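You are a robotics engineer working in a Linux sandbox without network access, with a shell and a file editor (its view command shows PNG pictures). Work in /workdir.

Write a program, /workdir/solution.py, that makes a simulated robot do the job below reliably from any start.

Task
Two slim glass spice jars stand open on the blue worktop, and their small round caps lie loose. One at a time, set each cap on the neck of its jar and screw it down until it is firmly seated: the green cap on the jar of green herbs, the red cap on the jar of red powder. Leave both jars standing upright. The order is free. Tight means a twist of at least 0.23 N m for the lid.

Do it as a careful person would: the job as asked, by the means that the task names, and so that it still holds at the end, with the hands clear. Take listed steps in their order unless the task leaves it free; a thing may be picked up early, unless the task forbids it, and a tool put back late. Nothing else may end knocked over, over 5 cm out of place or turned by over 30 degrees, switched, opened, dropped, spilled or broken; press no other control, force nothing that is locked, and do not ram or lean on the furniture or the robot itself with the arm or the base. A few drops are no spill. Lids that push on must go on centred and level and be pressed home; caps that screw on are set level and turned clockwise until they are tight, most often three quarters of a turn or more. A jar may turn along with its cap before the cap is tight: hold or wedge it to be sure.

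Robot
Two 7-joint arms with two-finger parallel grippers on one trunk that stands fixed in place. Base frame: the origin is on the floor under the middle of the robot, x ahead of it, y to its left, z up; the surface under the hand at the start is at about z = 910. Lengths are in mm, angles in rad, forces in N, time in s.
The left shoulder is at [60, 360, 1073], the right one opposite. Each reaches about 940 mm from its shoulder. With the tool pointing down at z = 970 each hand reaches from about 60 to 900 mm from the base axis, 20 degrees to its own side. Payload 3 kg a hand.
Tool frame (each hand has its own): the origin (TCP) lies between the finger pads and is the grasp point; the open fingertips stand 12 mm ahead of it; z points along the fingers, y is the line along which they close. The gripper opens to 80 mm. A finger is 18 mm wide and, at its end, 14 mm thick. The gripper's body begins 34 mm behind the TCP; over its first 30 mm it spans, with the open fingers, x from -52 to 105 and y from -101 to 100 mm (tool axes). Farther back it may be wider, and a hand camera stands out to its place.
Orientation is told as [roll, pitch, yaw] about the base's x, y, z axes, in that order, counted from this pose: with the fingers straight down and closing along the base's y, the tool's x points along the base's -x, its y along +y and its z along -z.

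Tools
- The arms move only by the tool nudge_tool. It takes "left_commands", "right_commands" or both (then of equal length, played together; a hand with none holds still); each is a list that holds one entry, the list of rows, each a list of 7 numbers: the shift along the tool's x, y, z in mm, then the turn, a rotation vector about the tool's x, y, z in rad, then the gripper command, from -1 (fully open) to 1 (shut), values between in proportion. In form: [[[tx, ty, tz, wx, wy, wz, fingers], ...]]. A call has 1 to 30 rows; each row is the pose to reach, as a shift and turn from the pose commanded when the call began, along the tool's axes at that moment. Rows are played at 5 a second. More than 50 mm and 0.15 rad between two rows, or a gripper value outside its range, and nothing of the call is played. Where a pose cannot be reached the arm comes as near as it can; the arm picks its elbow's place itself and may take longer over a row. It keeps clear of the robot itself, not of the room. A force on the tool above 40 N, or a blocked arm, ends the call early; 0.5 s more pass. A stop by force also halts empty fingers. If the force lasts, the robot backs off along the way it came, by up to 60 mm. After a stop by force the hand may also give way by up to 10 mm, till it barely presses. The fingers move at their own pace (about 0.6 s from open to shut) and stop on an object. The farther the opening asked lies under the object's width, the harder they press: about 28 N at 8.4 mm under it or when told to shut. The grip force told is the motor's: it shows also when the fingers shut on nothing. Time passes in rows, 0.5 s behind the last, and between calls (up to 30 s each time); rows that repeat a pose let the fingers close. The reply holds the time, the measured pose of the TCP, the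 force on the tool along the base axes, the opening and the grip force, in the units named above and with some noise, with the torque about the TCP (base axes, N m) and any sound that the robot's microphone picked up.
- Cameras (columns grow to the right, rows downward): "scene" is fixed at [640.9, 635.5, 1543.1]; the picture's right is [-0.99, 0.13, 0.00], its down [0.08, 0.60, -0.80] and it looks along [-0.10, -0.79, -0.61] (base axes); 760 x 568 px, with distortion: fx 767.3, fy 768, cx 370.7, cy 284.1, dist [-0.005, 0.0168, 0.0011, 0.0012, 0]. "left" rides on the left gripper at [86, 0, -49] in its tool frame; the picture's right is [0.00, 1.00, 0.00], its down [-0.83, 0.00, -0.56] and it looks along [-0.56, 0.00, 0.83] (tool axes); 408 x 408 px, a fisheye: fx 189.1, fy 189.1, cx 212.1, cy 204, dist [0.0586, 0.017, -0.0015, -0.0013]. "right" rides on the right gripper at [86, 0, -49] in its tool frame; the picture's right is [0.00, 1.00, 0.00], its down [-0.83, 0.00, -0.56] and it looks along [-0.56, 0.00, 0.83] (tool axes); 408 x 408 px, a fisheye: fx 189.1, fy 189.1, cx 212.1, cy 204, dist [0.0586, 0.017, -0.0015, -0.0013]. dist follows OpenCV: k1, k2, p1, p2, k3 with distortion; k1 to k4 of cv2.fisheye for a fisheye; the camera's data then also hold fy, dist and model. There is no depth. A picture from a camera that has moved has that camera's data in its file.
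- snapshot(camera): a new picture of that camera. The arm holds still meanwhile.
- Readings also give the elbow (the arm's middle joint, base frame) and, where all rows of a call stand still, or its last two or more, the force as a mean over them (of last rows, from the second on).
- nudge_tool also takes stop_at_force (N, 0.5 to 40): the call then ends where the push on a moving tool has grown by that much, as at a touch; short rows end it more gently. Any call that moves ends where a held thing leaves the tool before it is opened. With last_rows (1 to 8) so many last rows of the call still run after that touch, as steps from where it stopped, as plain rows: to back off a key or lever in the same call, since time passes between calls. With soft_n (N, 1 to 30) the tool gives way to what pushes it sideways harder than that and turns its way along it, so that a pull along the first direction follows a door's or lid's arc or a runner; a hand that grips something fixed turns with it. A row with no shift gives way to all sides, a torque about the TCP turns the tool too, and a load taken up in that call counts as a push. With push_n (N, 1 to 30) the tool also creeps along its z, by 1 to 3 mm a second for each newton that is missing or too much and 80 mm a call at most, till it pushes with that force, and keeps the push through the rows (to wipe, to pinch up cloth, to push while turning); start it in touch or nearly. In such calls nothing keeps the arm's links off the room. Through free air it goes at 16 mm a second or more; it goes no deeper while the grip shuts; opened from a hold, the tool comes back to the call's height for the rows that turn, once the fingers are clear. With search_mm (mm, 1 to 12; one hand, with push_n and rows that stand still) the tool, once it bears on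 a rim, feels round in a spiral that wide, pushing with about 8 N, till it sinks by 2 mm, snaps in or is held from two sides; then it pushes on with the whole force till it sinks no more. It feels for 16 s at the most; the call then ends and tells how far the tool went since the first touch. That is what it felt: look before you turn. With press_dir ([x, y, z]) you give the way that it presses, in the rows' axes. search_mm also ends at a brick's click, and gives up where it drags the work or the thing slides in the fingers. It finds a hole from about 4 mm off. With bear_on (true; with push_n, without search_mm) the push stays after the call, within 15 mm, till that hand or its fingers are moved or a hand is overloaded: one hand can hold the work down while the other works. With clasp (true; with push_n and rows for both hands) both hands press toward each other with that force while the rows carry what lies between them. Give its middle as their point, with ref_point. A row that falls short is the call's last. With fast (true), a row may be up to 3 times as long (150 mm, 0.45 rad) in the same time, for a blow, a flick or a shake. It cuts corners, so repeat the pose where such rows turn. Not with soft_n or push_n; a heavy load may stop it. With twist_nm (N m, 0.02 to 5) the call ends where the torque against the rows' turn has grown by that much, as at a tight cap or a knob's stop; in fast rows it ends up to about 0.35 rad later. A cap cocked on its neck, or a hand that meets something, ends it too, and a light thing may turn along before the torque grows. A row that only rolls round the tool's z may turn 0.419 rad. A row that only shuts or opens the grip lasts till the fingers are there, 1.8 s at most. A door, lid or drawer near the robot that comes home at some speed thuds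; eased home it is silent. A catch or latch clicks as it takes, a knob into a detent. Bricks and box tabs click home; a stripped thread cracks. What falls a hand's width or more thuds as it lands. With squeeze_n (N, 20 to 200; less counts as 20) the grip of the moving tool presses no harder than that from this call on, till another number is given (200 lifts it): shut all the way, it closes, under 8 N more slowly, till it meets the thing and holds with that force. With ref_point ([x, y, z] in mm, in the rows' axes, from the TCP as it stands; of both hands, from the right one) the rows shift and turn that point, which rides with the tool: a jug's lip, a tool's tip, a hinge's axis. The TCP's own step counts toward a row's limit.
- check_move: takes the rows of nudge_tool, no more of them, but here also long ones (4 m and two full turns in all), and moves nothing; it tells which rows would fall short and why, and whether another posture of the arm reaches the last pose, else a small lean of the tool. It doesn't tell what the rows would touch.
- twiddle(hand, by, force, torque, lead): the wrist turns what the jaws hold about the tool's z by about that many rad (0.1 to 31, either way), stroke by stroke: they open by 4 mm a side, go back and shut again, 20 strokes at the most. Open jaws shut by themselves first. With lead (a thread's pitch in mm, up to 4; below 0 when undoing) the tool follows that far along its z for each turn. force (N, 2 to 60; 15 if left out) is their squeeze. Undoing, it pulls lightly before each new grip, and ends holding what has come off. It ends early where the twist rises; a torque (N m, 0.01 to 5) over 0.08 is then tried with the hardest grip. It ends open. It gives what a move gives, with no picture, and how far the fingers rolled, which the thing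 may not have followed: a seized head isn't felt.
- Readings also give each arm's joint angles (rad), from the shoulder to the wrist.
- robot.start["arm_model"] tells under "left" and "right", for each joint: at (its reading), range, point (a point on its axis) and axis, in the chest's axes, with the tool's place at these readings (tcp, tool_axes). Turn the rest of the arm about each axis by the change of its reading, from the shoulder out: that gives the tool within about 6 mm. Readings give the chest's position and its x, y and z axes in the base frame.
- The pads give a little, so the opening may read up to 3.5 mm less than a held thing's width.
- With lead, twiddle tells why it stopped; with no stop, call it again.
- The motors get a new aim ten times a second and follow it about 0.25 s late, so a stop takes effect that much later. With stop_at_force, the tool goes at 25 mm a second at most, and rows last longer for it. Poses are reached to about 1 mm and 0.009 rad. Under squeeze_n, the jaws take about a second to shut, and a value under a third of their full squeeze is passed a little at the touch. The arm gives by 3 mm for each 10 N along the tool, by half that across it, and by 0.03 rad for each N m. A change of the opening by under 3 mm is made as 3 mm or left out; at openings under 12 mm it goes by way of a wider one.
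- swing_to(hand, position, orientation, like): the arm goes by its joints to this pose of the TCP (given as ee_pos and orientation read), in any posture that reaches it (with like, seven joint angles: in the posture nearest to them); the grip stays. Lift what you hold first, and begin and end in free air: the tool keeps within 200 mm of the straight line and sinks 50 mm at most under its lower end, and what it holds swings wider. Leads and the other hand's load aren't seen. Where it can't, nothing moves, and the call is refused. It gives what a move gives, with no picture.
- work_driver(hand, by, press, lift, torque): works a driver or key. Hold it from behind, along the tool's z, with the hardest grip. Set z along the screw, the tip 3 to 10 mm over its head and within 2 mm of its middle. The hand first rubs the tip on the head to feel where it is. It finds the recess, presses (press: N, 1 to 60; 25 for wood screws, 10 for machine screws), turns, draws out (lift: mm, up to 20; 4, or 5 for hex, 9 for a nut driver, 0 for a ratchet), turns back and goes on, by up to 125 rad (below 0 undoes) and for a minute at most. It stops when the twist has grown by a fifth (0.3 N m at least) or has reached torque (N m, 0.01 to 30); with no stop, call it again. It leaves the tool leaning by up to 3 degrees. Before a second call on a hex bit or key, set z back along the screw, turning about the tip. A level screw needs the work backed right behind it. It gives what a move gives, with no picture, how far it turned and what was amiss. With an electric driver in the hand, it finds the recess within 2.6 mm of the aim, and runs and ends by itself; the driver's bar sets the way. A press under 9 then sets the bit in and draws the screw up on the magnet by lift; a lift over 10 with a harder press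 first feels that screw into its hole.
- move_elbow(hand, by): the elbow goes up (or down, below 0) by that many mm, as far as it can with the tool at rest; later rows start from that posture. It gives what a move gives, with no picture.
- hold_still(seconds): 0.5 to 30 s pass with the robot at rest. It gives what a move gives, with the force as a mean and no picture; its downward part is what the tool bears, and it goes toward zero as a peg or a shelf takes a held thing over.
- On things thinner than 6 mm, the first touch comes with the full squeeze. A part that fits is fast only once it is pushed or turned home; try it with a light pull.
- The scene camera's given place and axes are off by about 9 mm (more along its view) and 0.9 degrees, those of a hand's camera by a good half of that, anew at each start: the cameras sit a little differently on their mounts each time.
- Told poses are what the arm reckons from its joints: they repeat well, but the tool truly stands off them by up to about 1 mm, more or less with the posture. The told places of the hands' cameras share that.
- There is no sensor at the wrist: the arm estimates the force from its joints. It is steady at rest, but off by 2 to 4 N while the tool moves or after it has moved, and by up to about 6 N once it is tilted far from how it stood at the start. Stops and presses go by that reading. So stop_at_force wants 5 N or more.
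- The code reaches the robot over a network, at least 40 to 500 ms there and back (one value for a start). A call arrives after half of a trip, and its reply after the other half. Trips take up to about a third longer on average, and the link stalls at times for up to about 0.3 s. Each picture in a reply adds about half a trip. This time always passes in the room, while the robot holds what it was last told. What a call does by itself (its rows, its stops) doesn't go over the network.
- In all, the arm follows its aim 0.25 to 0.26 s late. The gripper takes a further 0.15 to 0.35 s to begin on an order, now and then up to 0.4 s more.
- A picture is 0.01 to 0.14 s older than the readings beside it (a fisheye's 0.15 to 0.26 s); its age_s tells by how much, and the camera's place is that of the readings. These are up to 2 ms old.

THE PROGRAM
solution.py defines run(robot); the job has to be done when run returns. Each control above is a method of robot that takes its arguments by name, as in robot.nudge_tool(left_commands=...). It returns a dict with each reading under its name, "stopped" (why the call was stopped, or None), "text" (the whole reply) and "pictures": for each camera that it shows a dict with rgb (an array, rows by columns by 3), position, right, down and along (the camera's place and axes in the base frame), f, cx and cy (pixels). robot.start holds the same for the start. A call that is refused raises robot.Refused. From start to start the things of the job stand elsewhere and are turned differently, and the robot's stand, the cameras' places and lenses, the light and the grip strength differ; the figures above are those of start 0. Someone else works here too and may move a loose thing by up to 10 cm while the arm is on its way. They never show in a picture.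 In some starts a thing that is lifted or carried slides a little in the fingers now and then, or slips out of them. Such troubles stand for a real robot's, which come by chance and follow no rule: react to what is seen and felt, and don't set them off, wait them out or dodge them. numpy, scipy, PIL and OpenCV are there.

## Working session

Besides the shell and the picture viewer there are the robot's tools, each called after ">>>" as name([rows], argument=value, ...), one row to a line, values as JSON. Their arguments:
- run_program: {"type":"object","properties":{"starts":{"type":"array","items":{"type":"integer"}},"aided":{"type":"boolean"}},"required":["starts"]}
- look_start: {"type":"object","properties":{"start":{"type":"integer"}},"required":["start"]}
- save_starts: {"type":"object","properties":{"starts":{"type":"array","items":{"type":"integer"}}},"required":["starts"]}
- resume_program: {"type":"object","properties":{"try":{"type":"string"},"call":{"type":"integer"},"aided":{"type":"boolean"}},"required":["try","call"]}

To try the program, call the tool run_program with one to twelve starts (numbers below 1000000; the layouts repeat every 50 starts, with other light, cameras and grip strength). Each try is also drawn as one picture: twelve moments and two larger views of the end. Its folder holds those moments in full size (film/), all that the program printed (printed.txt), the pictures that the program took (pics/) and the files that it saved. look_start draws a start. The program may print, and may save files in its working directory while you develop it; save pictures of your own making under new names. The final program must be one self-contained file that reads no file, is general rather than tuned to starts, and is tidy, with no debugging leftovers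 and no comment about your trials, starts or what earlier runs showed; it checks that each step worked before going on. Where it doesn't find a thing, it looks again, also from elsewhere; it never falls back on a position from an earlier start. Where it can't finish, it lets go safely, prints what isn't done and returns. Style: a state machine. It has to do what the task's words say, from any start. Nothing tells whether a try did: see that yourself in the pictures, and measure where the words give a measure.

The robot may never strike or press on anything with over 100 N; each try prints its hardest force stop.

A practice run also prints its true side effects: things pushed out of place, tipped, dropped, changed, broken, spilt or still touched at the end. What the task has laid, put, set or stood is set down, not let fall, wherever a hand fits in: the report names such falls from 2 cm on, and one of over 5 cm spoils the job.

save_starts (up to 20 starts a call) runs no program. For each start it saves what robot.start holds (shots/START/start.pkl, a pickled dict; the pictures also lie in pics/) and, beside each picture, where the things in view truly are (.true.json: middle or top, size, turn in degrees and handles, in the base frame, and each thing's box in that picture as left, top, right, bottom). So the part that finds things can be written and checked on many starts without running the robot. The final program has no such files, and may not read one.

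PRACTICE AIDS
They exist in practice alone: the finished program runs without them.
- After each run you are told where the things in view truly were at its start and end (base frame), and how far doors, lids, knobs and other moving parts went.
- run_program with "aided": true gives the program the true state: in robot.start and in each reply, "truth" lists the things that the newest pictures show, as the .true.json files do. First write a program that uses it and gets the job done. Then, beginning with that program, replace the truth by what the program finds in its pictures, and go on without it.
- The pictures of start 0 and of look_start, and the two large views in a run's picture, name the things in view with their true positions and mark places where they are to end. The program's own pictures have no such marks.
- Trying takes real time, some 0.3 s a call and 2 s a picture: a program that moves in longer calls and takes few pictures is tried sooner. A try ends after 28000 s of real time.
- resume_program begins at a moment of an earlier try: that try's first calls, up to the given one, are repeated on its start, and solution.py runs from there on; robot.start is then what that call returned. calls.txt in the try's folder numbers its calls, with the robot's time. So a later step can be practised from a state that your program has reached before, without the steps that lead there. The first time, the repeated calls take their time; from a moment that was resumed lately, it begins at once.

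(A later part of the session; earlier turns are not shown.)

```bash
cd /workdir; cat src/a_head.py src/b_vision.py
```

```text
"""Screws the green and the red cap onto their spice jars.

The hand cameras find the jars and caps and are calibrated on them as they go.
A jar or cap that stands badly is first shifted. One hand sets the cap on the
neck; then one hand holds the jar while the other turns the cap till tight.
Lengths are in mm, angles in rad, forces in N, torques in N m.
"""
import copy
from collections import namedtuple
from functools import reduce
from itertools import islice, permutations

import cv2
import numpy as np
from scipy.optimize import least_squares
from scipy.spatial.transform import Rotation

UP = np.array([0.0, 0.0, 1.0])
TABLE = 910.0
COLOURS = ("green", "red")
Thing = namedtuple("Thing", "kind colour")
JARS = [Thing("jar", colour) for colour in COLOURS]
RADIUS = {"jar": 21.5, "cap": 19.5}
HEIGHT = {"jar": 107.0, "cap": 18.0}
RIM = TABLE + 100.0


def heading(angle):
    """The level unit vector, or vectors, at this azimuth."""
    return np.stack([np.cos(angle), np.sin(angle), np.zeros_like(angle)], -1)


def azimuth(v):
    return np.arctan2(v[..., 1], v[..., 0])


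def point(xy, z):
    """The point, or points, at height z over xy."""
    xy = np.asarray(xy, float)[..., :2]
    return np.concatenate([xy, np.full(xy.shape[:-1] + (1,), z)], -1)


def length(v):
    return np.linalg.norm(v, axis=-1)


def unit(v):
    return v / np.maximum(length(v), 1e-9)[..., None]


def ramp(value, low, high):
    return np.clip((value - low) / (high - low), 0.0, 1.0)


def turned(vector):
    return Rotation.from_rotvec(vector).as_matrix()


# --------------------------------------------------------------------- seeing

GRID_STEP = 5.0
GRID_X = np.arange(250.0, 1101.0, GRID_STEP)
GRID_Y = np.arange(-750.0, 501.0, GRID_STEP)
GRID = np.stack(np.meshgrid(GRID_X, GRID_Y, indexing="ij"), -1)
# What shows of a thing against the worktop: side radius, end radius, lowest and highest z.
BODY = {"jar": (21.8, 20.0, TABLE + 5.0, TABLE + 60.0), "cap": (19.4, 19.2, TABLE + 0.5, TABLE + 17.5)}
FILL = TABLE + 62.0
WORKTOP_HUES = np.array([-0.25, 0.33])  # ln(red / green) and ln(blue / green); the white balance is set by them
LEAST_SCORE = {"jar": 0.35, "cap": 0.55}

# A thing's place as one picture shows it, with the spreads across and along the line of sight.
Fit = namedtuple("Fit", "place across along clean")
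Sighting = namedtuple("Sighting", "mount tcp axes ray z place across along")


class Mount:
    """Where a hand camera sits on its hand: as told, plus a correction."""

    def __init__(self, picture, axes):
        self.told_place = np.array([86.0, 0.0, -48.6])
        self.told_axes = axes.T @ np.column_stack([picture[k] for k in ("right", "down", "along")])
        self.error = np.zeros(6)

    def camera(self, tcp, axes, error=None):
        error = self.error if error is None else error
        return (tcp + axes @ (self.told_place + error[:3]),
                axes @ turned(error[3:]) @ self.told_axes)


class View:
    """A hand camera's picture, sorted into colours, with the pose of the hand."""

    def __init__(self, picture, mount, tcp, axes, opening):
        self.mount, self.tcp, self.axes = mount, tcp, axes
        self.focal = np.array([picture["f"], picture["fy"]])
        self.middle = np.array([picture["cx"], picture["cy"]])
        self.dist = picture["dist"]
        self.rgb = np.asarray(picture["rgb"], np.float32)
        red, green, blue = np.log(cv2.GaussianBlur(self.rgb, (0, 0), 0.7) + 3.0).transpose(2, 0, 1)
        self.open = self._unhidden(opening)
        hues = np.stack([red - green, blue - green], -1)
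        bluish = hues[(blue - red > 0.2) & (blue - green > 0.08) & (self.open > 0)]
        cast = np.median(bluish, 0) - WORKTOP_HUES if len(bluish) > 3000 else 0.0
        warm, cold = (hues - np.clip(cast, -0.15, 0.15)).astype(np.float32).transpose(2, 0, 1)
        reddish = ramp(warm, 0.30, 0.48)
        greenish = ramp(-warm - cold, 0.14, 0.30) * ramp(-cold, 0.03, 0.15)
        vivid = ramp(-warm, 0.25, 0.42)
        self.tint = {Thing("jar", "red"): reddish,
                     Thing("cap", "red"): ramp(warm, 0.35, 0.70),
                     Thing("jar", "green"): greenish,
                     Thing("cap", "green"): greenish * vivid}
        self.blue = ramp(cold - warm, 0.25, 0.45) * ramp(cold, 0.05, 0.18)

    @property
    def origin(self):
        return self.mount.camera(self.tcp, self.axes)[0]

    def pixels(self, points):
        origin, axes = self.mount.camera(self.tcp, self.axes)
        local = (points - origin) @ axes
        off = np.maximum(length(local[..., :2]), 1e-9)
        angle = np.minimum(np.arctan2(off, local[..., 2]), 1.5)
        bent = angle * (1 + sum(k * angle ** (2 * i + 2) for i, k in enumerate(self.dist)))
        return self.middle + self.focal * local[..., :2] * (bent / off)[..., None]

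    def sample(self, points, *images):
        """The values of the images where these points of the room show."""
        uv = self.pixels(points).astype(np.float32)
        table = uv.reshape(uv.shape[0], -1, 2)
        return [cv2.remap(image, table, None, cv2.INTER_LINEAR).reshape(uv.shape[:-1] + image.shape[2:])
                for image in images]

    def _unhidden(self, opening):
        """1 where the picture shows the room, 0 on the hand and outside the lens."""
        mask = np.zeros(self.rgb.shape[:2], np.uint8)
        cv2.circle(mask, tuple(int(v) for v in self.middle), int(1.2 * self.focal[0]), 1, -1)

        def corners(tool_points):
            return self.pixels(self.tcp + np.array(tool_points) @ self.axes.T).astype(np.int32)

        edge = corners([[22.0, y, -33.0] for y in np.linspace(-130, 130, 27)])
        below = [[edge[-1, 0], 2 * mask.shape[0]], [edge[0, 0], 2 * mask.shape[0]]]
        cv2.fillPoly(mask, [np.vstack([edge, below]).astype(np.int32)], 0)
        for side in (-1, 1):
            finger = [[x, side * (opening / 2 + y), z] for x in (-14, 14)
                      for y, z in ((-3, 15), (17, 15), (-3, -8), (33, -34), (6, -34))]
            cv2.fillConvexPoly(mask, cv2.convexHull(corners(finger)), 0)
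        mask = cv2.erode(mask, np.ones((5, 5), np.uint8), borderValue=0)
        return mask.astype(np.float32)

    def likeness(self, thing, places):
        """How much it looks as if the thing stood at each place, and how well that is seen."""
        away = unit(point(places - self.origin[:2], 0.0))
        side = np.cross(UP, away)

        def mean(z, offsets, *images):
            points = np.stack([point(places, z) + a * away + s * side for a, s in offsets], -2)
            return [v.mean(-1) for v in self.sample(points, *images)]

        tint = self.tint[thing]
        z = FILL if thing.kind == "jar" else TABLE + 14.0
        core, seen = mean(z, [(0, 0), (9, 0), (-9, 0), (0, 10), (0, -10)], tint, self.open)
        flanks = [mean(z, [(-8, s), (8, s)], tint)[0] for s in (-32, 32)]
        if thing.kind == "jar":
            body = np.mean([mean(TABLE + h, [(0, -7), (0, 7)], self.blue)[0] for h in (6, 22, 38)], 0)
            against = np.maximum.reduce(flanks + [body - 0.25])
        else:
            behind = mean(z + 14.0, [(30, -8), (30, 8)], tint)[0]
            before = mean(TABLE, [(-34, -8), (-34, 8)], tint)[0]
            against = np.maximum.reduce(flanks + [behind, before])
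        return core * (1 - against), ramp(seen, 0.7, 1.0)

    def crown(self, colour, place):
        """How much of the cap's colour, and how much bare worktop, shows at the top of the jar at this place."""
        away = point(place - self.origin[:2], 0.0)
        slant = length(away) / (self.origin[2] - RIM)
        fan = heading(azimuth(away) + np.array([-0.7, 0.0, 0.7]))
        end_and_side = np.stack([point(place, RIM + 2.0) + 8.0 * fan, point(place, RIM - 1.0) - 19.0 * fan])
        tint, blue, seen = self.sample(end_and_side, self.tint[Thing("cap", colour)], self.blue, self.open)
        # Seen from too steep above, the jar's contents show in those places.
        weight = seen.min(1) * (slant > np.array([0.6, 1.2]))
        weight *= min(1.0, 250.0 / length(point(place, RIM) - self.origin)) ** 2
        return np.max(weight * tint.mean(1)), weight[0] * blue[0].mean()

    def upside_down(self, place):
        return False

    def bare(self, thing, place):
        """Whether the worktop shows where the thing should stand."""
        centre = point(place, TABLE + min(HEIGHT[thing.kind] / 2, 30.0))
        blue, seen = self.sample((centre + 7.0 * heading(np.arange(6.0)))[None], self.blue, self.open)
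        near = length(centre - self.origin) < 450.0
        steep = length(place - self.origin[:2]) < 0.4 * (self.origin[2] - TABLE) and thing.kind == "jar"
        return near and not steep and seen.min() > 0.9 and blue.mean() > 0.85

    def outline(self, kind, centre):
        """Points on the outline of an upright jar or cap, with their outward normals."""
        radius, end_radius, low, high = BODY[kind]
        low, high = low + centre[2], high + centre[2]
        to_camera = self.origin - centre
        facing = azimuth(to_camera)
        half = np.arccos(min(1.0, radius / max(length(to_camera[:2]), 1e-6)))
        angles = np.linspace(-np.pi, np.pi, 36, endpoint=False)
        near, far = angles[np.abs(angles) < half], angles[np.abs(angles) >= half]
        arcs = [(near if self.origin[2] > low else far, low, -1.0)]
        if kind == "cap":
            arcs.append((far if self.origin[2] > high else near, high, 1.0))
        points, tangents, outward = [], [], []
        for arc, z, sign in arcs:
            radial = heading(facing + arc)
            points.append(point(centre, z) + end_radius * radial)
            tangents.append(np.cross(UP, radial))
            outward.append(radial + sign * UP)
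        if half > 0.3:
            for radial in heading(facing + np.array([-half, half])):
                heights = np.arange(low + 3.0, high - 2.0, 4.0)[:, None]
                points.append(point(centre, 0.0) + radius * radial + heights * UP)
                tangents.append(np.tile(UP, (len(heights), 1)))
                outward.append(np.tile(radial, (len(heights), 1)))
        points = np.vstack(points)
        normals = unit(np.cross(np.vstack(tangents), points - self.origin))
        return points, normals * np.sign(np.sum(normals * np.vstack(outward), -1))[:, None]

    def edges(self, thing, points, normals, reach):
        """How far out along each normal the thing's edge lies, and how clear it is."""
        pixel = length(points - self.origin)[:, None] / self.focal[0]
        gap = 6
        count = int(np.ceil(2 * reach / pixel.mean())) + gap
        steps = 0.5 * pixel * np.arange(-count, count + 1)
        probes = points[:, None] + steps[..., None] * normals[:, None]
        rgb, tint, blue, seen = self.sample(probes, self.rgb, self.tint[thing], self.blue, self.open)
        own = tint if thing.kind == "cap" else np.maximum(1 - blue, tint)
        inner, at, outer = slice(None, -2 * gap), slice(gap, -gap), slice(2 * gap, None)
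        clear = np.maximum(own[:, inner] - own[:, outer], 0) * seen[:, inner] * seen[:, outer]
        change = unit(rgb[:, inner] - rgb[:, outer])
        slope = np.sum((rgb[:, gap - 2:-gap - 2] - rgb[:, gap + 2:-gap + 2]) * change, -1)
        strength = np.maximum(slope, 0) * clear
        rows = np.arange(len(points))
        best = strength.argmax(1)
        around = np.abs(np.arange(strength.shape[1]) - best[:, None]) <= 3
        weight = around * np.maximum(slope - 0.4 * slope[rows, best][:, None], 0) + 1e-9 * around
        return np.sum(weight * steps[:, at], 1) / weight.sum(1), clear[rows, best]

    def fit(self, thing, place, reach, lift=0.0):
        """The Fit of the thing's outline near a place, or None if it doesn't show there."""
        centre = point(place, lift)
        for search in (reach, reach / 2 + 1.5, 2.5):
            points, normals = self.outline(thing.kind, centre)
            if len(points) < 12:
                return None
            offset, clear = self.edges(thing, points, normals, search + 1.0)
            pixel = max(length(points - self.origin).mean() / self.focal[0], 0.8)
            terms = np.column_stack([normals[:, :2], np.ones(len(points))])
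            weight, scale = 1.0 * (clear > 0.5), search
            for _ in range(8):
                normal = terms.T @ (weight[:, None] * terms) + np.diag([0.01, 0.01, 1.0])
                shift = np.linalg.solve(normal, terms.T @ (weight * offset))
                scale = max(0.6 * scale, 0.7 * pixel)
                weight = (clear > 0.5) / (1 + ((offset - terms @ shift) / scale) ** 2) ** 2
            centre[:2] += shift[:2]
        away = unit(centre[:2] - self.origin[:2])
        on_edge = (clear > 0.5) & (np.abs(offset - normals[:, :2] @ shift[:2]) < 1.5 + pixel)
        foot = normals[:, :2] @ away <= np.quantile(normals[:, :2] @ away, 0.3)
        if min(on_edge.mean(), on_edge[foot].mean()) < 0.25 or length(centre[:2] - place) > 1.5 * reach:
            return None
        spread = np.linalg.inv(normal)[:2, :2] * (pixel * (1.2 if thing.kind == "cap" else 2.5)) ** 2
        across = away[::-1] * [-1, 1]
        return Fit(centre[:2], np.sqrt(across @ spread @ across + 0.25), np.sqrt(away @ spread @ away + 1.0),
                   weight.mean() > 0.35 and abs(shift[2]) < 1.0 + pixel)


class Scene:
    """Where the jars and loose caps stand and first stood, which jars have their caps on, and where the worktop is."""

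    def __init__(self, mounts):
        self.mounts = list(mounts)
        self.places = []
        self.index = {}
        self.sightings = []
        self.homes = {}
        self.capped = set()
        self.blue = np.zeros(GRID.shape[:2], np.float32)

    def __getitem__(self, thing):
        return self.places[self.index[thing]]

    def put(self, thing, place):
        """Notes a new place of a thing; older sightings still serve the calibration."""
        self.index[thing] = len(self.places)
        self.places.append(np.array(place[:2], float))

    def remove(self, thing):
        """Notes that a thing has been taken off the worktop, and returns its former place."""
        return self.places[self.index.pop(thing)]

    def search(self, views, thing):
        """The free place on the worktop where the views agree best on the thing, and how well they do."""
        looks = [view.likeness(thing, GRID) for view in views]
        weights = [seen * np.minimum(1.0, 350.0 / length(point(GRID, TABLE) - view.origin)) ** 2
                   for view, (_, seen) in zip(views, looks)]
        score = sum(w * like for w, (like, _) in zip(weights, looks)) / (sum(weights) + 0.5)
        score *= ramp(cv2.blur(self.blue, (19, 19)), 0.15, 0.35)
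        for known in self.index:
            score[length(GRID - self[known]) < 36.0] = 0.0
        score = cv2.GaussianBlur(score.astype(np.float32), (0, 0), 0.8)
        best = np.unravel_index(score.argmax(), score.shape)
        return GRID[best], float(score[best])

    def sight(self, view, thing, reach):
        """Adds a sighting if the thing's outline shows near its place."""
        found = view.fit(thing, self[thing], reach)
        if found is None or not found.clean:
            return False
        z = np.mean(BODY[thing.kind][2:])
        origin, axes = view.mount.camera(view.tcp, view.axes)
        ray = axes.T @ (point(found.place, z) - origin)
        self.sightings.append(
            Sighting(view.mount, view.tcp, view.axes, ray, z, self.index[thing], found.across, found.along))
        return True

    def adjust(self):
        """Fits the cameras' mounts and the things' places to all sightings."""
        if not self.sightings:
            return
        doubt = np.tile([4.0, 3.2, 5.5, 0.007, 0.007, 0.007], len(self.mounts))
        guess = np.ravel(self.places)
        mount, tcp, axes, ray, z, place, across, along = zip(*self.sightings)
        which = np.array([self.mounts.index(m) for m in mount])
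        tcp, axes, ray, z, place = (np.array(v) for v in (tcp, axes, ray, z, place))

        def misfit(x):
            errors = (x[:len(doubt)] * doubt).reshape(-1, 6)
            own = [m.camera(np.zeros(3), np.eye(3), e) for m, e in zip(self.mounts, errors)]
            origin = tcp + np.einsum("nij,nj->ni", axes, np.array([o for o, _ in own])[which])
            way = np.einsum("nij,njk,nk->ni", axes, np.array([a for _, a in own])[which], ray)
            hit = origin + way * ((z - origin[:, 2]) / way[:, 2])[:, None]
            miss = hit[:, :2] - x[len(doubt):].reshape(-1, 2)[place]
            away = unit(way[:, :2])
            off = np.concatenate([(miss[:, 1] * away[:, 0] - miss[:, 0] * away[:, 1]) / across,
                                  np.sum(miss * away, 1) / along])
            return np.concatenate([off / (1 + (off / 2) ** 2) ** 0.25, x[:len(doubt)],
                                   (x[len(doubt):] - guess) / 20.0])

        start = np.concatenate([np.concatenate([m.error for m in self.mounts]) / doubt, guess])
        x = least_squares(misfit, start, method="lm", xtol=1e-5, ftol=1e-5).x
        for m, error in zip(self.mounts, (x[:len(doubt)] * doubt).reshape(-1, 6)):
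            m.error = error
        self.places = list(x[len(doubt):].reshape(-1, 2))

    def measure(self, views, things):
        """Refines the things' places, and the calibration, from these views."""
        known = len(self.sightings)
        for reach in (9.0, 4.0):
            del self.sightings[known:]
            seen = {thing for view in views for thing in things if self.sight(view, thing, reach)}
            self.adjust()
        return seen

    def shows_cap(self, views, colour):
        """Whether the views show the cap on top of its jar."""
        cap, worktop = np.sum([view.crown(colour, self[Thing("jar", colour)]) for view in views], 0)
        return cap > worktop + 0.15

    def find(self, views, tight):
        """Charts the worktop and finds everything anew, but for the tight caps; returns what isn't found."""
        for view in views:
            blue, seen = view.sample(point(GRID, TABLE), view.blue, view.open)
            self.blue = np.maximum(self.blue, cv2.blur(blue * seen, (3, 3)))
        self.index = {}
        for thing in [Thing("cap", colour) for colour in COLOURS if colour not in tight] + JARS:
            place, score = self.search(views, thing)
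            if score > LEAST_SCORE[thing.kind]:
                self.put(thing, place)
        found = self.measure(views, list(self.index))
        self.index = {thing: number for thing, number in self.index.items() if thing in found}
        self.homes = {**{thing: self[thing] for thing in self.index}, **self.homes}
        not_loose = [colour for colour in COLOURS if Thing("cap", colour) not in found]
        self.capped = {colour for colour in not_loose
                       if colour in tight or Thing("jar", colour) in found and self.shows_cap(views, colour)}
        return ([jar for jar in JARS if jar not in found]
                + [Thing("cap", colour) for colour in not_loose if colour not in self.capped])
```

```bash
cd /workdir; cat src/c_plan.py
```

```text
# ------------------------------------------------------------------- planning

HANDS = ("left", "right")
INWARD = {"left": -1.0, "right": 1.0}   # the sense of the turn from straight ahead towards the other arm
SHOULDER = {"left": np.array([60.0, 360.0, 1073.0]), "right": np.array([60.0, -360.0, 1073.0])}
PAD = 3.5                       # from the TCP to the middle of the pads
SPAN = 60.0                     # opening with which the fingers go round a cap or a neck
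TURN_LEAN = np.radians(25.0)    # keeps the turning hand clear of the holder's camera
HOLD_LEAN = np.radians(-83.0)
# Ways to take a thing from above, by the part that is gripped: lean and height of the pads.
GRIPS = {"cap": ((0.0, TABLE + 10.0), (0.2, TABLE + 13.0), (0.44, TABLE + 14.0)),
         "neck": ((0.0, RIM - 8.0), (0.44, RIM - 8.0), (0.61, RIM - 8.0)),
         "body": ((0.0, RIM - 27.0), (0.2, RIM - 25.5), (0.44, RIM - 24.5))}
TURN_Z = RIM + 3.0
HOLD_Z = TABLE + 56.0
HOLD_ANGLES = np.radians([45.0, 60.0, 75.0, 90.0, 105.0, 120.0])    # inward from straight ahead
HOLD_BACK = 1.0                 # the holder's pads stand this far short of the jar's axis
STAND_OFF = 55.0
CARRY_Z = RIM + 30.0
TRAVEL_Z = RIM + 80.0
AT_HOME = 42.0                  # a jar this near to where it was found needn't be put back
STROKE = 1.5
STROKE_START = np.radians(45.0)
FACINGS = np.radians(np.arange(0.0, 360.0, 15.0))
SPOTS = np.stack(np.meshgrid(np.arange(440.0, 800.0, 30.0), np.arange(-440.0, 290.0, 30.0)), -1).reshape(-1, 2)

# A pose of a hand: the middle of its pads, the azimuth of its camera's side, its lean to that side.
Pose = namedtuple("Pose", "pads facing lean")
Shift = namedtuple("Shift", "thing hand grip path")
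Capping = namedtuple("Capping", "colour hand grip holder bearing")
PARK = {"left": Pose(np.array([330.0, 430.0, 1200.0]), np.pi, 0.0),
        "right": Pose(np.array([330.0, -430.0, 1200.0]), np.pi, 0.0)}
MEETING = Pose(np.array([560.0, 0.0, RIM + 160.0]), np.pi, 0.0)

# The hand as balls (x, y, z, radius in the tool frame): body, box, camera, its line of sight, and wrist.
HAND_BALLS = np.array(
    [[0, y, z, r] for y in range(-84, 85, 28) for z, r in ((-56, 24), (-88, 28))]
    + [[-40, 0, -57, 18], [-40, 0, -70, 18], [94, 0, -66, 22], [58, 0, -82, 11], [60, 0, -10, 12],
       [0, 0, -135, 50], [0, -75, -135, 32], [0, 75, -135, 32], [0, 0, -180, 55], [0, 0, -225, 55]], float)


def other(hand):
    return HANDS[1 - HANDS.index(hand)]


def tool_axes(facing, lean):
    """The tool's x, y and z as columns."""
    facing, lean = np.broadcast_arrays(np.asarray(facing, float), np.asarray(lean, float))
    out, cos, sin = heading(facing), np.cos(lean)[..., None], np.sin(lean)[..., None]
    return np.stack([out * cos - UP * sin, np.cross(out, UP), -out * sin - UP * cos], -1)


def wrist(hand, pose):
    """The middle of the wrist of a hand that comes from above, and its sixth joint's axis."""
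    z = tool_axes(pose.facing, pose.lean)[..., 2]
    out = pose.pads - SHOULDER[hand]
    out = unit(out - z * np.sum(out * z, -1)[..., None])
    return pose.pads - (207.0 + PAD) * z - 88.0 * out, np.cross(z, out)


def neutral(hand, pose):
    """The facing that the hand has there with its last joint in the middle of its range."""
    return azimuth(pose.pads - SHOULDER[hand]) + np.pi + 0.785 * INWARD[hand]


def wound(hand, pose):
    """The pose's facing, by whole turns brought to where the last joint has room; and that room."""
    middle = neutral(hand, pose)
    off = (pose.facing - middle + np.pi) % (2 * np.pi) - np.pi
    return middle + off, 2.865 - np.abs(off)


def in_reach(hand, pose, spare=0.0):
    distance = length(wrist(hand, pose)[0] - SHOULDER[hand])
    return (distance > 310.0 + spare) & (distance < 706.0 - spare) & (wound(hand, pose)[1] > 0.4)


def balls(pose, opening, hand=None):
    """Middles and radii of balls that cover a hand; with its name, also its wrist."""
    fingers = [[0, side * (opening / 2 + y), z, r] for side in (-1, 1) for y, z, r in ((7, 3, 12), (15, -20, 15))]
    shape = np.vstack([fingers, HAND_BALLS])
    axes = tool_axes(pose.facing, pose.lean)
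    middles = pose.pads[..., None, :] + np.einsum("...ij,nj->...ni", axes, shape[:, :3] - [0, 0, PAD])
    if hand is None:
        return middles, shape[:, 3]
    centre, axis = wrist(hand, pose)
    joint = centre[..., None, :] + axis[..., None, :] * np.array([[-45.0], [0.0], [45.0]])
    return np.concatenate([middles, joint], -2), np.append(shape[:, 3], [55.0] * 3)


def between(first, second, shares):
    """Poses part of the way from one to another; the shares make a new first axis."""
    def mix(a, b, extra):
        share = np.reshape(shares, (-1,) + (1,) * (np.ndim(first.facing + second.facing) + extra))
        return a + share * (b - a)
    return Pose(mix(first.pads, second.pads, 1), mix(first.facing, second.facing, 0), mix(first.lean, second.lean, 0))


def at(pose, place, z=None):
    """The pose moved over another place, and to another height if one is given."""
    return pose._replace(pads=point(place, pose.pads[2] if z is None else z))


def part_of(thing, capped):
    """What a thing is gripped by from above."""
    return "cap" if thing.kind == "cap" else "body" if thing.colour in capped else "neck"


def holding(place, bearing, back=0.0, z=HOLD_Z):
    """The holder's pose at a jar, pointing along the bearing."""
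    return Pose(point(place, z) - (HOLD_BACK + back) * heading(bearing), bearing, HOLD_LEAN)


def meeting(hand, back=0.0):
    """The hand's pose where the two hands pass a cap, pointing at each other."""
    bearing = (INWARD[hand] * np.pi / 2) % (2 * np.pi)
    return Pose(MEETING.pads - (1.0 + back) * heading(bearing), bearing, -np.pi / 2)


class Planner:
    """Chooses the next thing to do from where everything stands."""

    def __init__(self, scene, failed):
        self.places = {thing: scene[thing] for thing in scene.index}
        self.homes, self.capped, self.failed, self.known_grips = scene.homes, scene.capped, failed, {}
        square = np.ones((7, 7), np.uint8)
        blue = cv2.morphologyEx((scene.blue > 0.6).astype(np.uint8), cv2.MORPH_OPEN, square)
        labels = cv2.connectedComponents(blue, connectivity=4)[1]
        top = labels == np.bincount(labels[blue > 0], minlength=2).argmax()
        for thing, place in [*self.places.items(), *self.homes.items()]:
            top |= length(GRID - place) < RADIUS[thing.kind] + 20.0
        top = cv2.morphologyEx(top.astype(np.uint8), cv2.MORPH_CLOSE, square)
        behind_edge = np.maximum.accumulate(cv2.erode(top, np.ones((11, 11), np.uint8)), 0)
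        clutter = cv2.morphologyEx(behind_edge & (1 - top), cv2.MORPH_OPEN, square)
        self.to_edge, self.to_clutter = (GRID_STEP * cv2.distanceTransform(free, cv2.DIST_L2, 5).clip(0, 200)
                                         for free in (top, 1 - clutter))
        self.spots = SPOTS[self.read(self.to_edge, SPOTS) > 60.0]

    @staticmethod
    def read(chart, points):
        cell = np.rint((points[..., :2] - GRID[0, 0]) / GRID_STEP).astype(int)
        return chart[cell[..., 0].clip(0, len(GRID_X) - 1), cell[..., 1].clip(0, len(GRID_Y) - 1)]

    def others(self, *things):
        return {thing: place for thing, place in self.places.items() if thing not in things}

    def room(self, shape, places):
        """The least distance of a hand's balls from these things and from unknown ones."""
        middles, radii = shape
        bodies = [(self.read(self.to_clutter, middles), TABLE + 170.0)]
        bodies += [(length(middles[..., :2] - place) - RADIUS[thing.kind], TABLE + HEIGHT[thing.kind])
                   for thing, place in places.items()]
        return np.min([np.hypot(np.maximum(beside, 0), np.maximum(middles[..., 2] - top, 0)) - radii
                       for beside, top in bodies], (0, -1))

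    @staticmethod
    def elbow_room(spots, places):
        """How far a thing at each spot would stand from the nearest of these things."""
        return np.min([length(spots[..., :2] - place) - 43.0 for place in places.values()], 0)

    def dislike(self, hand, pose):
        """A cost for poses like those at which a hand has failed before."""
        cost = np.zeros(np.shape(pose.facing))
        for name, bad in self.failed:
            if name == hand:
                alike = np.cos(pose.facing - bad.facing) > 0.9
                cost = cost + 110.0 * (alike & (length((pose.pads - bad.pads)[..., :2]) < 70.0))
        return cost

    def around_home(self, jar, radius):
        """Places on the worktop at this distance from where a jar was found, the nearest to the jar first."""
        ring = self.homes[jar] + radius * heading(FACINGS[::2] if radius else FACINGS[:1])[:, :2]
        ring = ring[self.read(self.to_edge, ring) >= min(self.read(self.to_edge, self.homes[jar]) - 10.0, 50.0)]
        return ring[np.argsort(length(ring - self.places[jar]))]

    def holds(self, colour, holder, spots, spare):
        """(cost, spot, bearing) for each way in which this hand holds a jar at a spot and the other turns its cap."""
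        angle = np.tile(HOLD_ANGLES, len(spots))
        spots, bearing = np.repeat(spots, len(HOLD_ANGLES), 0), (INWARD[holder] * angle) % (2 * np.pi)
        places, turner = self.others(Thing("jar", colour), Thing("cap", colour)), other(holder)
        fine, room = True, self.elbow_room(spots, places)
        for back in (0.0, STAND_OFF):
            pose = holding(spots, bearing, back)
            arm = pose.pads - 210.0 * tool_axes(bearing, HOLD_LEAN)[..., 2] - SHOULDER[holder]
            bend = np.degrees(angle - INWARD[holder] * azimuth(arm))
            fine &= (length(arm) > 350.0 + spare) & (length(arm) < 700.0 - spare)
            fine &= (bend > 30.0 + spare / 3) & (bend < 115.0 - spare / 3)
            room = np.minimum(room, self.room(balls(pose, 80.0), places))
        for turn in (STROKE, STROKE / 2, 0.0):
            pose = Pose(point(spots, TURN_Z - 3.0), bearing + STROKE_START - turn, TURN_LEAN)
            fine &= in_reach(turner, pose._replace(pads=point(spots, TRAVEL_Z)), spare)
            room = np.minimum(room, self.room(balls(pose, SPAN, turner), places))
        cost = (self.dislike(holder, holding(spots, bearing)) + self.dislike(turner, pose)
                + 40.0 * np.abs(angle - 1.45) - np.minimum(room, 50.0)
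                - 0.5 * np.minimum(self.read(self.to_edge, spots), 150.0))
        keep = fine & (room > 14.0 + spare)
        return list(zip(cost[keep], spots[keep], bearing[keep]))

    def grips(self, thing, place, ways):
        """(cost, hand, pose) for each of these ways to take a thing at a place from above, cheapest first."""
        found = []
        for hand in HANDS:
            for lean, z in ways:
                pose = Pose(point(place, z), FACINGS, lean)
                facing, slack = wound(hand, pose)
                room = self.room(balls(pose, SPAN, hand), self.others(thing))
                fine = in_reach(hand, pose) & in_reach(hand, at(pose, place, TRAVEL_Z - 30.0)) & (room > 8.0)
                stretch = np.maximum(length(wrist(hand, pose)[0] - SHOULDER[hand]) - 640.0, 0.0)
                cost = (self.dislike(hand, pose) + 20.0 * lean + 0.4 * stretch
                        - np.minimum(room, 40.0) - 5.0 * np.minimum(slack, 1.5))
                found += [(c, hand, pose._replace(facing=f)) for c, f in zip(cost[fine], facing[fine])]
        return sorted(found, key=lambda grip: grip[0])

    def can_end(self, hand, pose, places, spare=0.0):
        """Whether a hand that keeps its facing can come down to this pose among these things."""
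        return (in_reach(hand, at(pose, pose.pads, TRAVEL_Z), spare) and abs(wound(hand, pose)[0] - pose.facing) < 0.1
                and self.room(balls(pose, SPAN, hand), places) > 12.0 + spare)

    def pick(self, colour, place, spot, spare):
        """A hand, and its upright grip, to take the cap from a place to its jar at a spot; or None."""
        cap, jar = Thing("cap", colour), Thing("jar", colour)
        key = (cap, *place)
        if key not in self.known_grips:
            apart = copy.copy(self)
            apart.places = self.others(jar)
            self.known_grips[key] = apart.grips(cap, place, GRIPS["cap"][:1])
        upright = Pose(point(spot, TRAVEL_Z), FACINGS, 0.0)
        able = [hand for hand in HANDS if in_reach(hand, upright, spare).any()]
        for _, hand, grip in self.known_grips[key]:
            if (hand in able and in_reach(hand, at(grip, place, TRAVEL_Z), spare)
                    and self.room(balls(grip, SPAN, hand), {jar: spot}) > 10.0 + spare
                    and self.can_end(hand, at(grip, spot, RIM), self.others(cap, jar), spare)):
                return hand, grip
        return None

    def free_place(self, hand, cap):
        """An upright pose in which this hand can set a cap down in the open, or None."""
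        cost = length(self.spots - MEETING.pads[:2]) - 4.0 * np.minimum(self.elbow_room(self.spots, self.places), 100.0)
        grips = (grip for spot in self.spots[np.argsort(cost)]
                 for _, able, grip in self.grips(cap, spot, GRIPS["cap"][:1]) if able == hand)
        return next(grips, None)

    def shift(self, thing, goal):
        """A way to carry a thing just above the worktop to the goal, or None."""
        start, places = self.places[thing], self.others(thing)
        if self.elbow_room(goal, places) < 20.0:
            return None
        corners = np.vstack([(start + goal) / 2, self.spots])
        shares = np.linspace(0.0, 1.0, 12)[:, None]
        paths = np.concatenate([start + shares * (corners[:, None] - start),
                                corners[:, None] + shares * (goal - corners[:, None])], 1)
        clear = self.elbow_room(paths, places).min(1) > min(18.0, self.elbow_room(start, places) - 1.0)
        lengths = length(corners - start) + length(corners - goal)
        order = [i for i in np.argsort(np.round(lengths), kind="stable") if clear[i]]
        order = order[:2] + order[2:42:5]
        if thing not in self.known_grips:
            self.known_grips[thing] = self.grips(thing, start, GRIPS[part_of(thing, self.capped)])
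        for _, hand, grip in self.known_grips[thing] if order else []:
            if self.can_end(hand, at(grip, goal), places):
                pose = at(grip, paths[order])
                fine = (in_reach(hand, pose) & (self.room(balls(pose, SPAN, hand), places) > 8.0)).all(1)
                if fine.any():
                    best = order[fine.argmax()]
                    return Shift(thing, hand, grip, [corners[best], goal] if best else [goal])
        return None

    def after(self, step):
        """A planner for the time after this step."""
        later = copy.copy(self)
        later.known_grips = {}
        if isinstance(step, Shift):
            later.places = {**self.places, step.thing: step.path[-1]}
        else:
            later.places, later.capped = self.others(Thing("cap", step.colour)), self.capped | {step.colour}
        return later

    def shifts(self, moves):
        """Shifts that take each thing to its goal, in whichever order works, or None."""
        if not moves:
            return []
        for i, (thing, goal) in enumerate(moves):
            first = self.shift(thing, goal)
            rest = first and self.after(first).shifts(moves[:i] + moves[i + 1:])
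            if rest is not None:
                return [first] + rest
        return None

    def effort(self, jar, spot):
        """The cost of taking a jar to a spot, and later back home."""
        there, back = length(spot - self.places[jar]), length(spot - self.homes[jar])
        return (there > 0.0) * (140.0 + 0.4 * there) + (back > AT_HOME) * (100.0 + 0.4 * back)

    def plans(self, colour):
        """Yields (cost, steps) that get this cap onto its jar, cheapest first, one for each spot."""
        jar, cap = Thing("jar", colour), Thing("cap", colour)
        spots = np.vstack([self.spots, self.around_home(jar, 35.0)])
        spots = spots[length(spots - self.places[jar]) > 15.0]
        holds = [(cost + self.effort(jar, spot), spot, (holder, bearing))
                 for holder in HANDS for where, spare in ((self.places[jar][None], 0.0), (spots, 8.0))
                 for cost, spot, bearing in self.holds(colour, holder, where, spare)]
        choices = []
        for cost, spot, hold in holds:
            choices.append((cost, spot, hold, self.places.get(cap)))
            for place in spot + 130.0 * heading(FACINGS[::4])[:, :2] if cap in self.places else []:
                if self.read(self.to_edge, place) > 50.0 and self.elbow_room(place, self.others(jar, cap)) > 40.0:
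                    choices.append((cost + 100.0 + 0.1 * length(place - self.places[cap]), spot, hold, place))
        used, misses = set(), 0
        for cost, spot, hold, place in sorted(choices, key=lambda choice: choice[0]):
            if tuple(spot) in used or misses > 40:
                continue
            moves = [(thing, goal) for thing, goal in ((jar, spot), (cap, place))
                     if goal is not None and (self.places[thing] != goal).any()]
            pick = (None, None) if place is None else self.pick(colour, place, spot, 6.0 if moves else 0.0)
            if pick is None:
                continue
            steps = self.shifts(moves)
            misses += steps is None
            if steps is not None:
                used.add(tuple(spot))
                yield cost, steps + [Capping(colour, *pick, *hold)]

    def spread(self):
        """A Shift that takes a thing away from the others and from the middle, or None."""
        spots, choices = self.spots, []
        for thing, place in self.places.items():
            crowd = {**self.others(thing), None: np.array([560.0, -60.0])}
            gain = np.minimum(self.elbow_room(spots, crowd), 220.0) - self.elbow_room(place, crowd)
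            worth = gain + 100.0 * (part_of(thing, self.capped) == "neck") - 0.1 * length(spots - place)
            choices += [(w, thing, spot) for w, spot in zip(worth[gain > 30.0], spots[gain > 30.0])]
        ways = (self.shift(thing, spot) for _, thing, spot in sorted(choices, key=lambda choice: -choice[0]))
        return next(filter(None, ways), None)

    def next_step(self, colours):
        """The first step of the cheapest way to cap the jars of these colours, or None."""
        best, first = np.inf, None
        for colour in colours:
            for cost, steps in islice(self.plans(colour), 14):
                if cost - 125.0 * (len(colours) - 1) > best:
                    break
                later = reduce(Planner.after, steps, self)
                cost += sum(next(later.plans(rest), (900.0,))[0] for rest in colours if rest != colour)
                if cost < best:
                    best, first = cost, steps[0]
        return first or self.spread()

    def stray(self, jar):
        return length(self.places[jar] - self.homes[jar])

    def returns(self, jar):
        """Yields Shifts that take a jar back to where it was found, or nearer to it; the nearest first."""
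        for radius in (0.0, 20.0, 35.0, 60.0, 100.0, 150.0):
            if self.stray(jar) > max(AT_HOME, radius + 15.0):
                yield from filter(None, (self.shift(jar, goal) for goal in self.around_home(jar, radius)))

    def way_back(self):
        """The first Shift of the best way to put both jars back, or None."""
        best, first = np.inf, None
        for jar, second in permutations(JARS):
            for step in islice(self.returns(jar), 20):
                end = self.after(step)
                end = reduce(Planner.after, islice(end.returns(second), 1), end)
                strays = np.array([end.stray(jar), end.stray(second)])
                cost = np.sum(strays + 100.0 * (strays > AT_HOME))
                if cost < best:
                    best, first = cost, step
                if strays.max() < AT_HOME:
                    break
        return first
```

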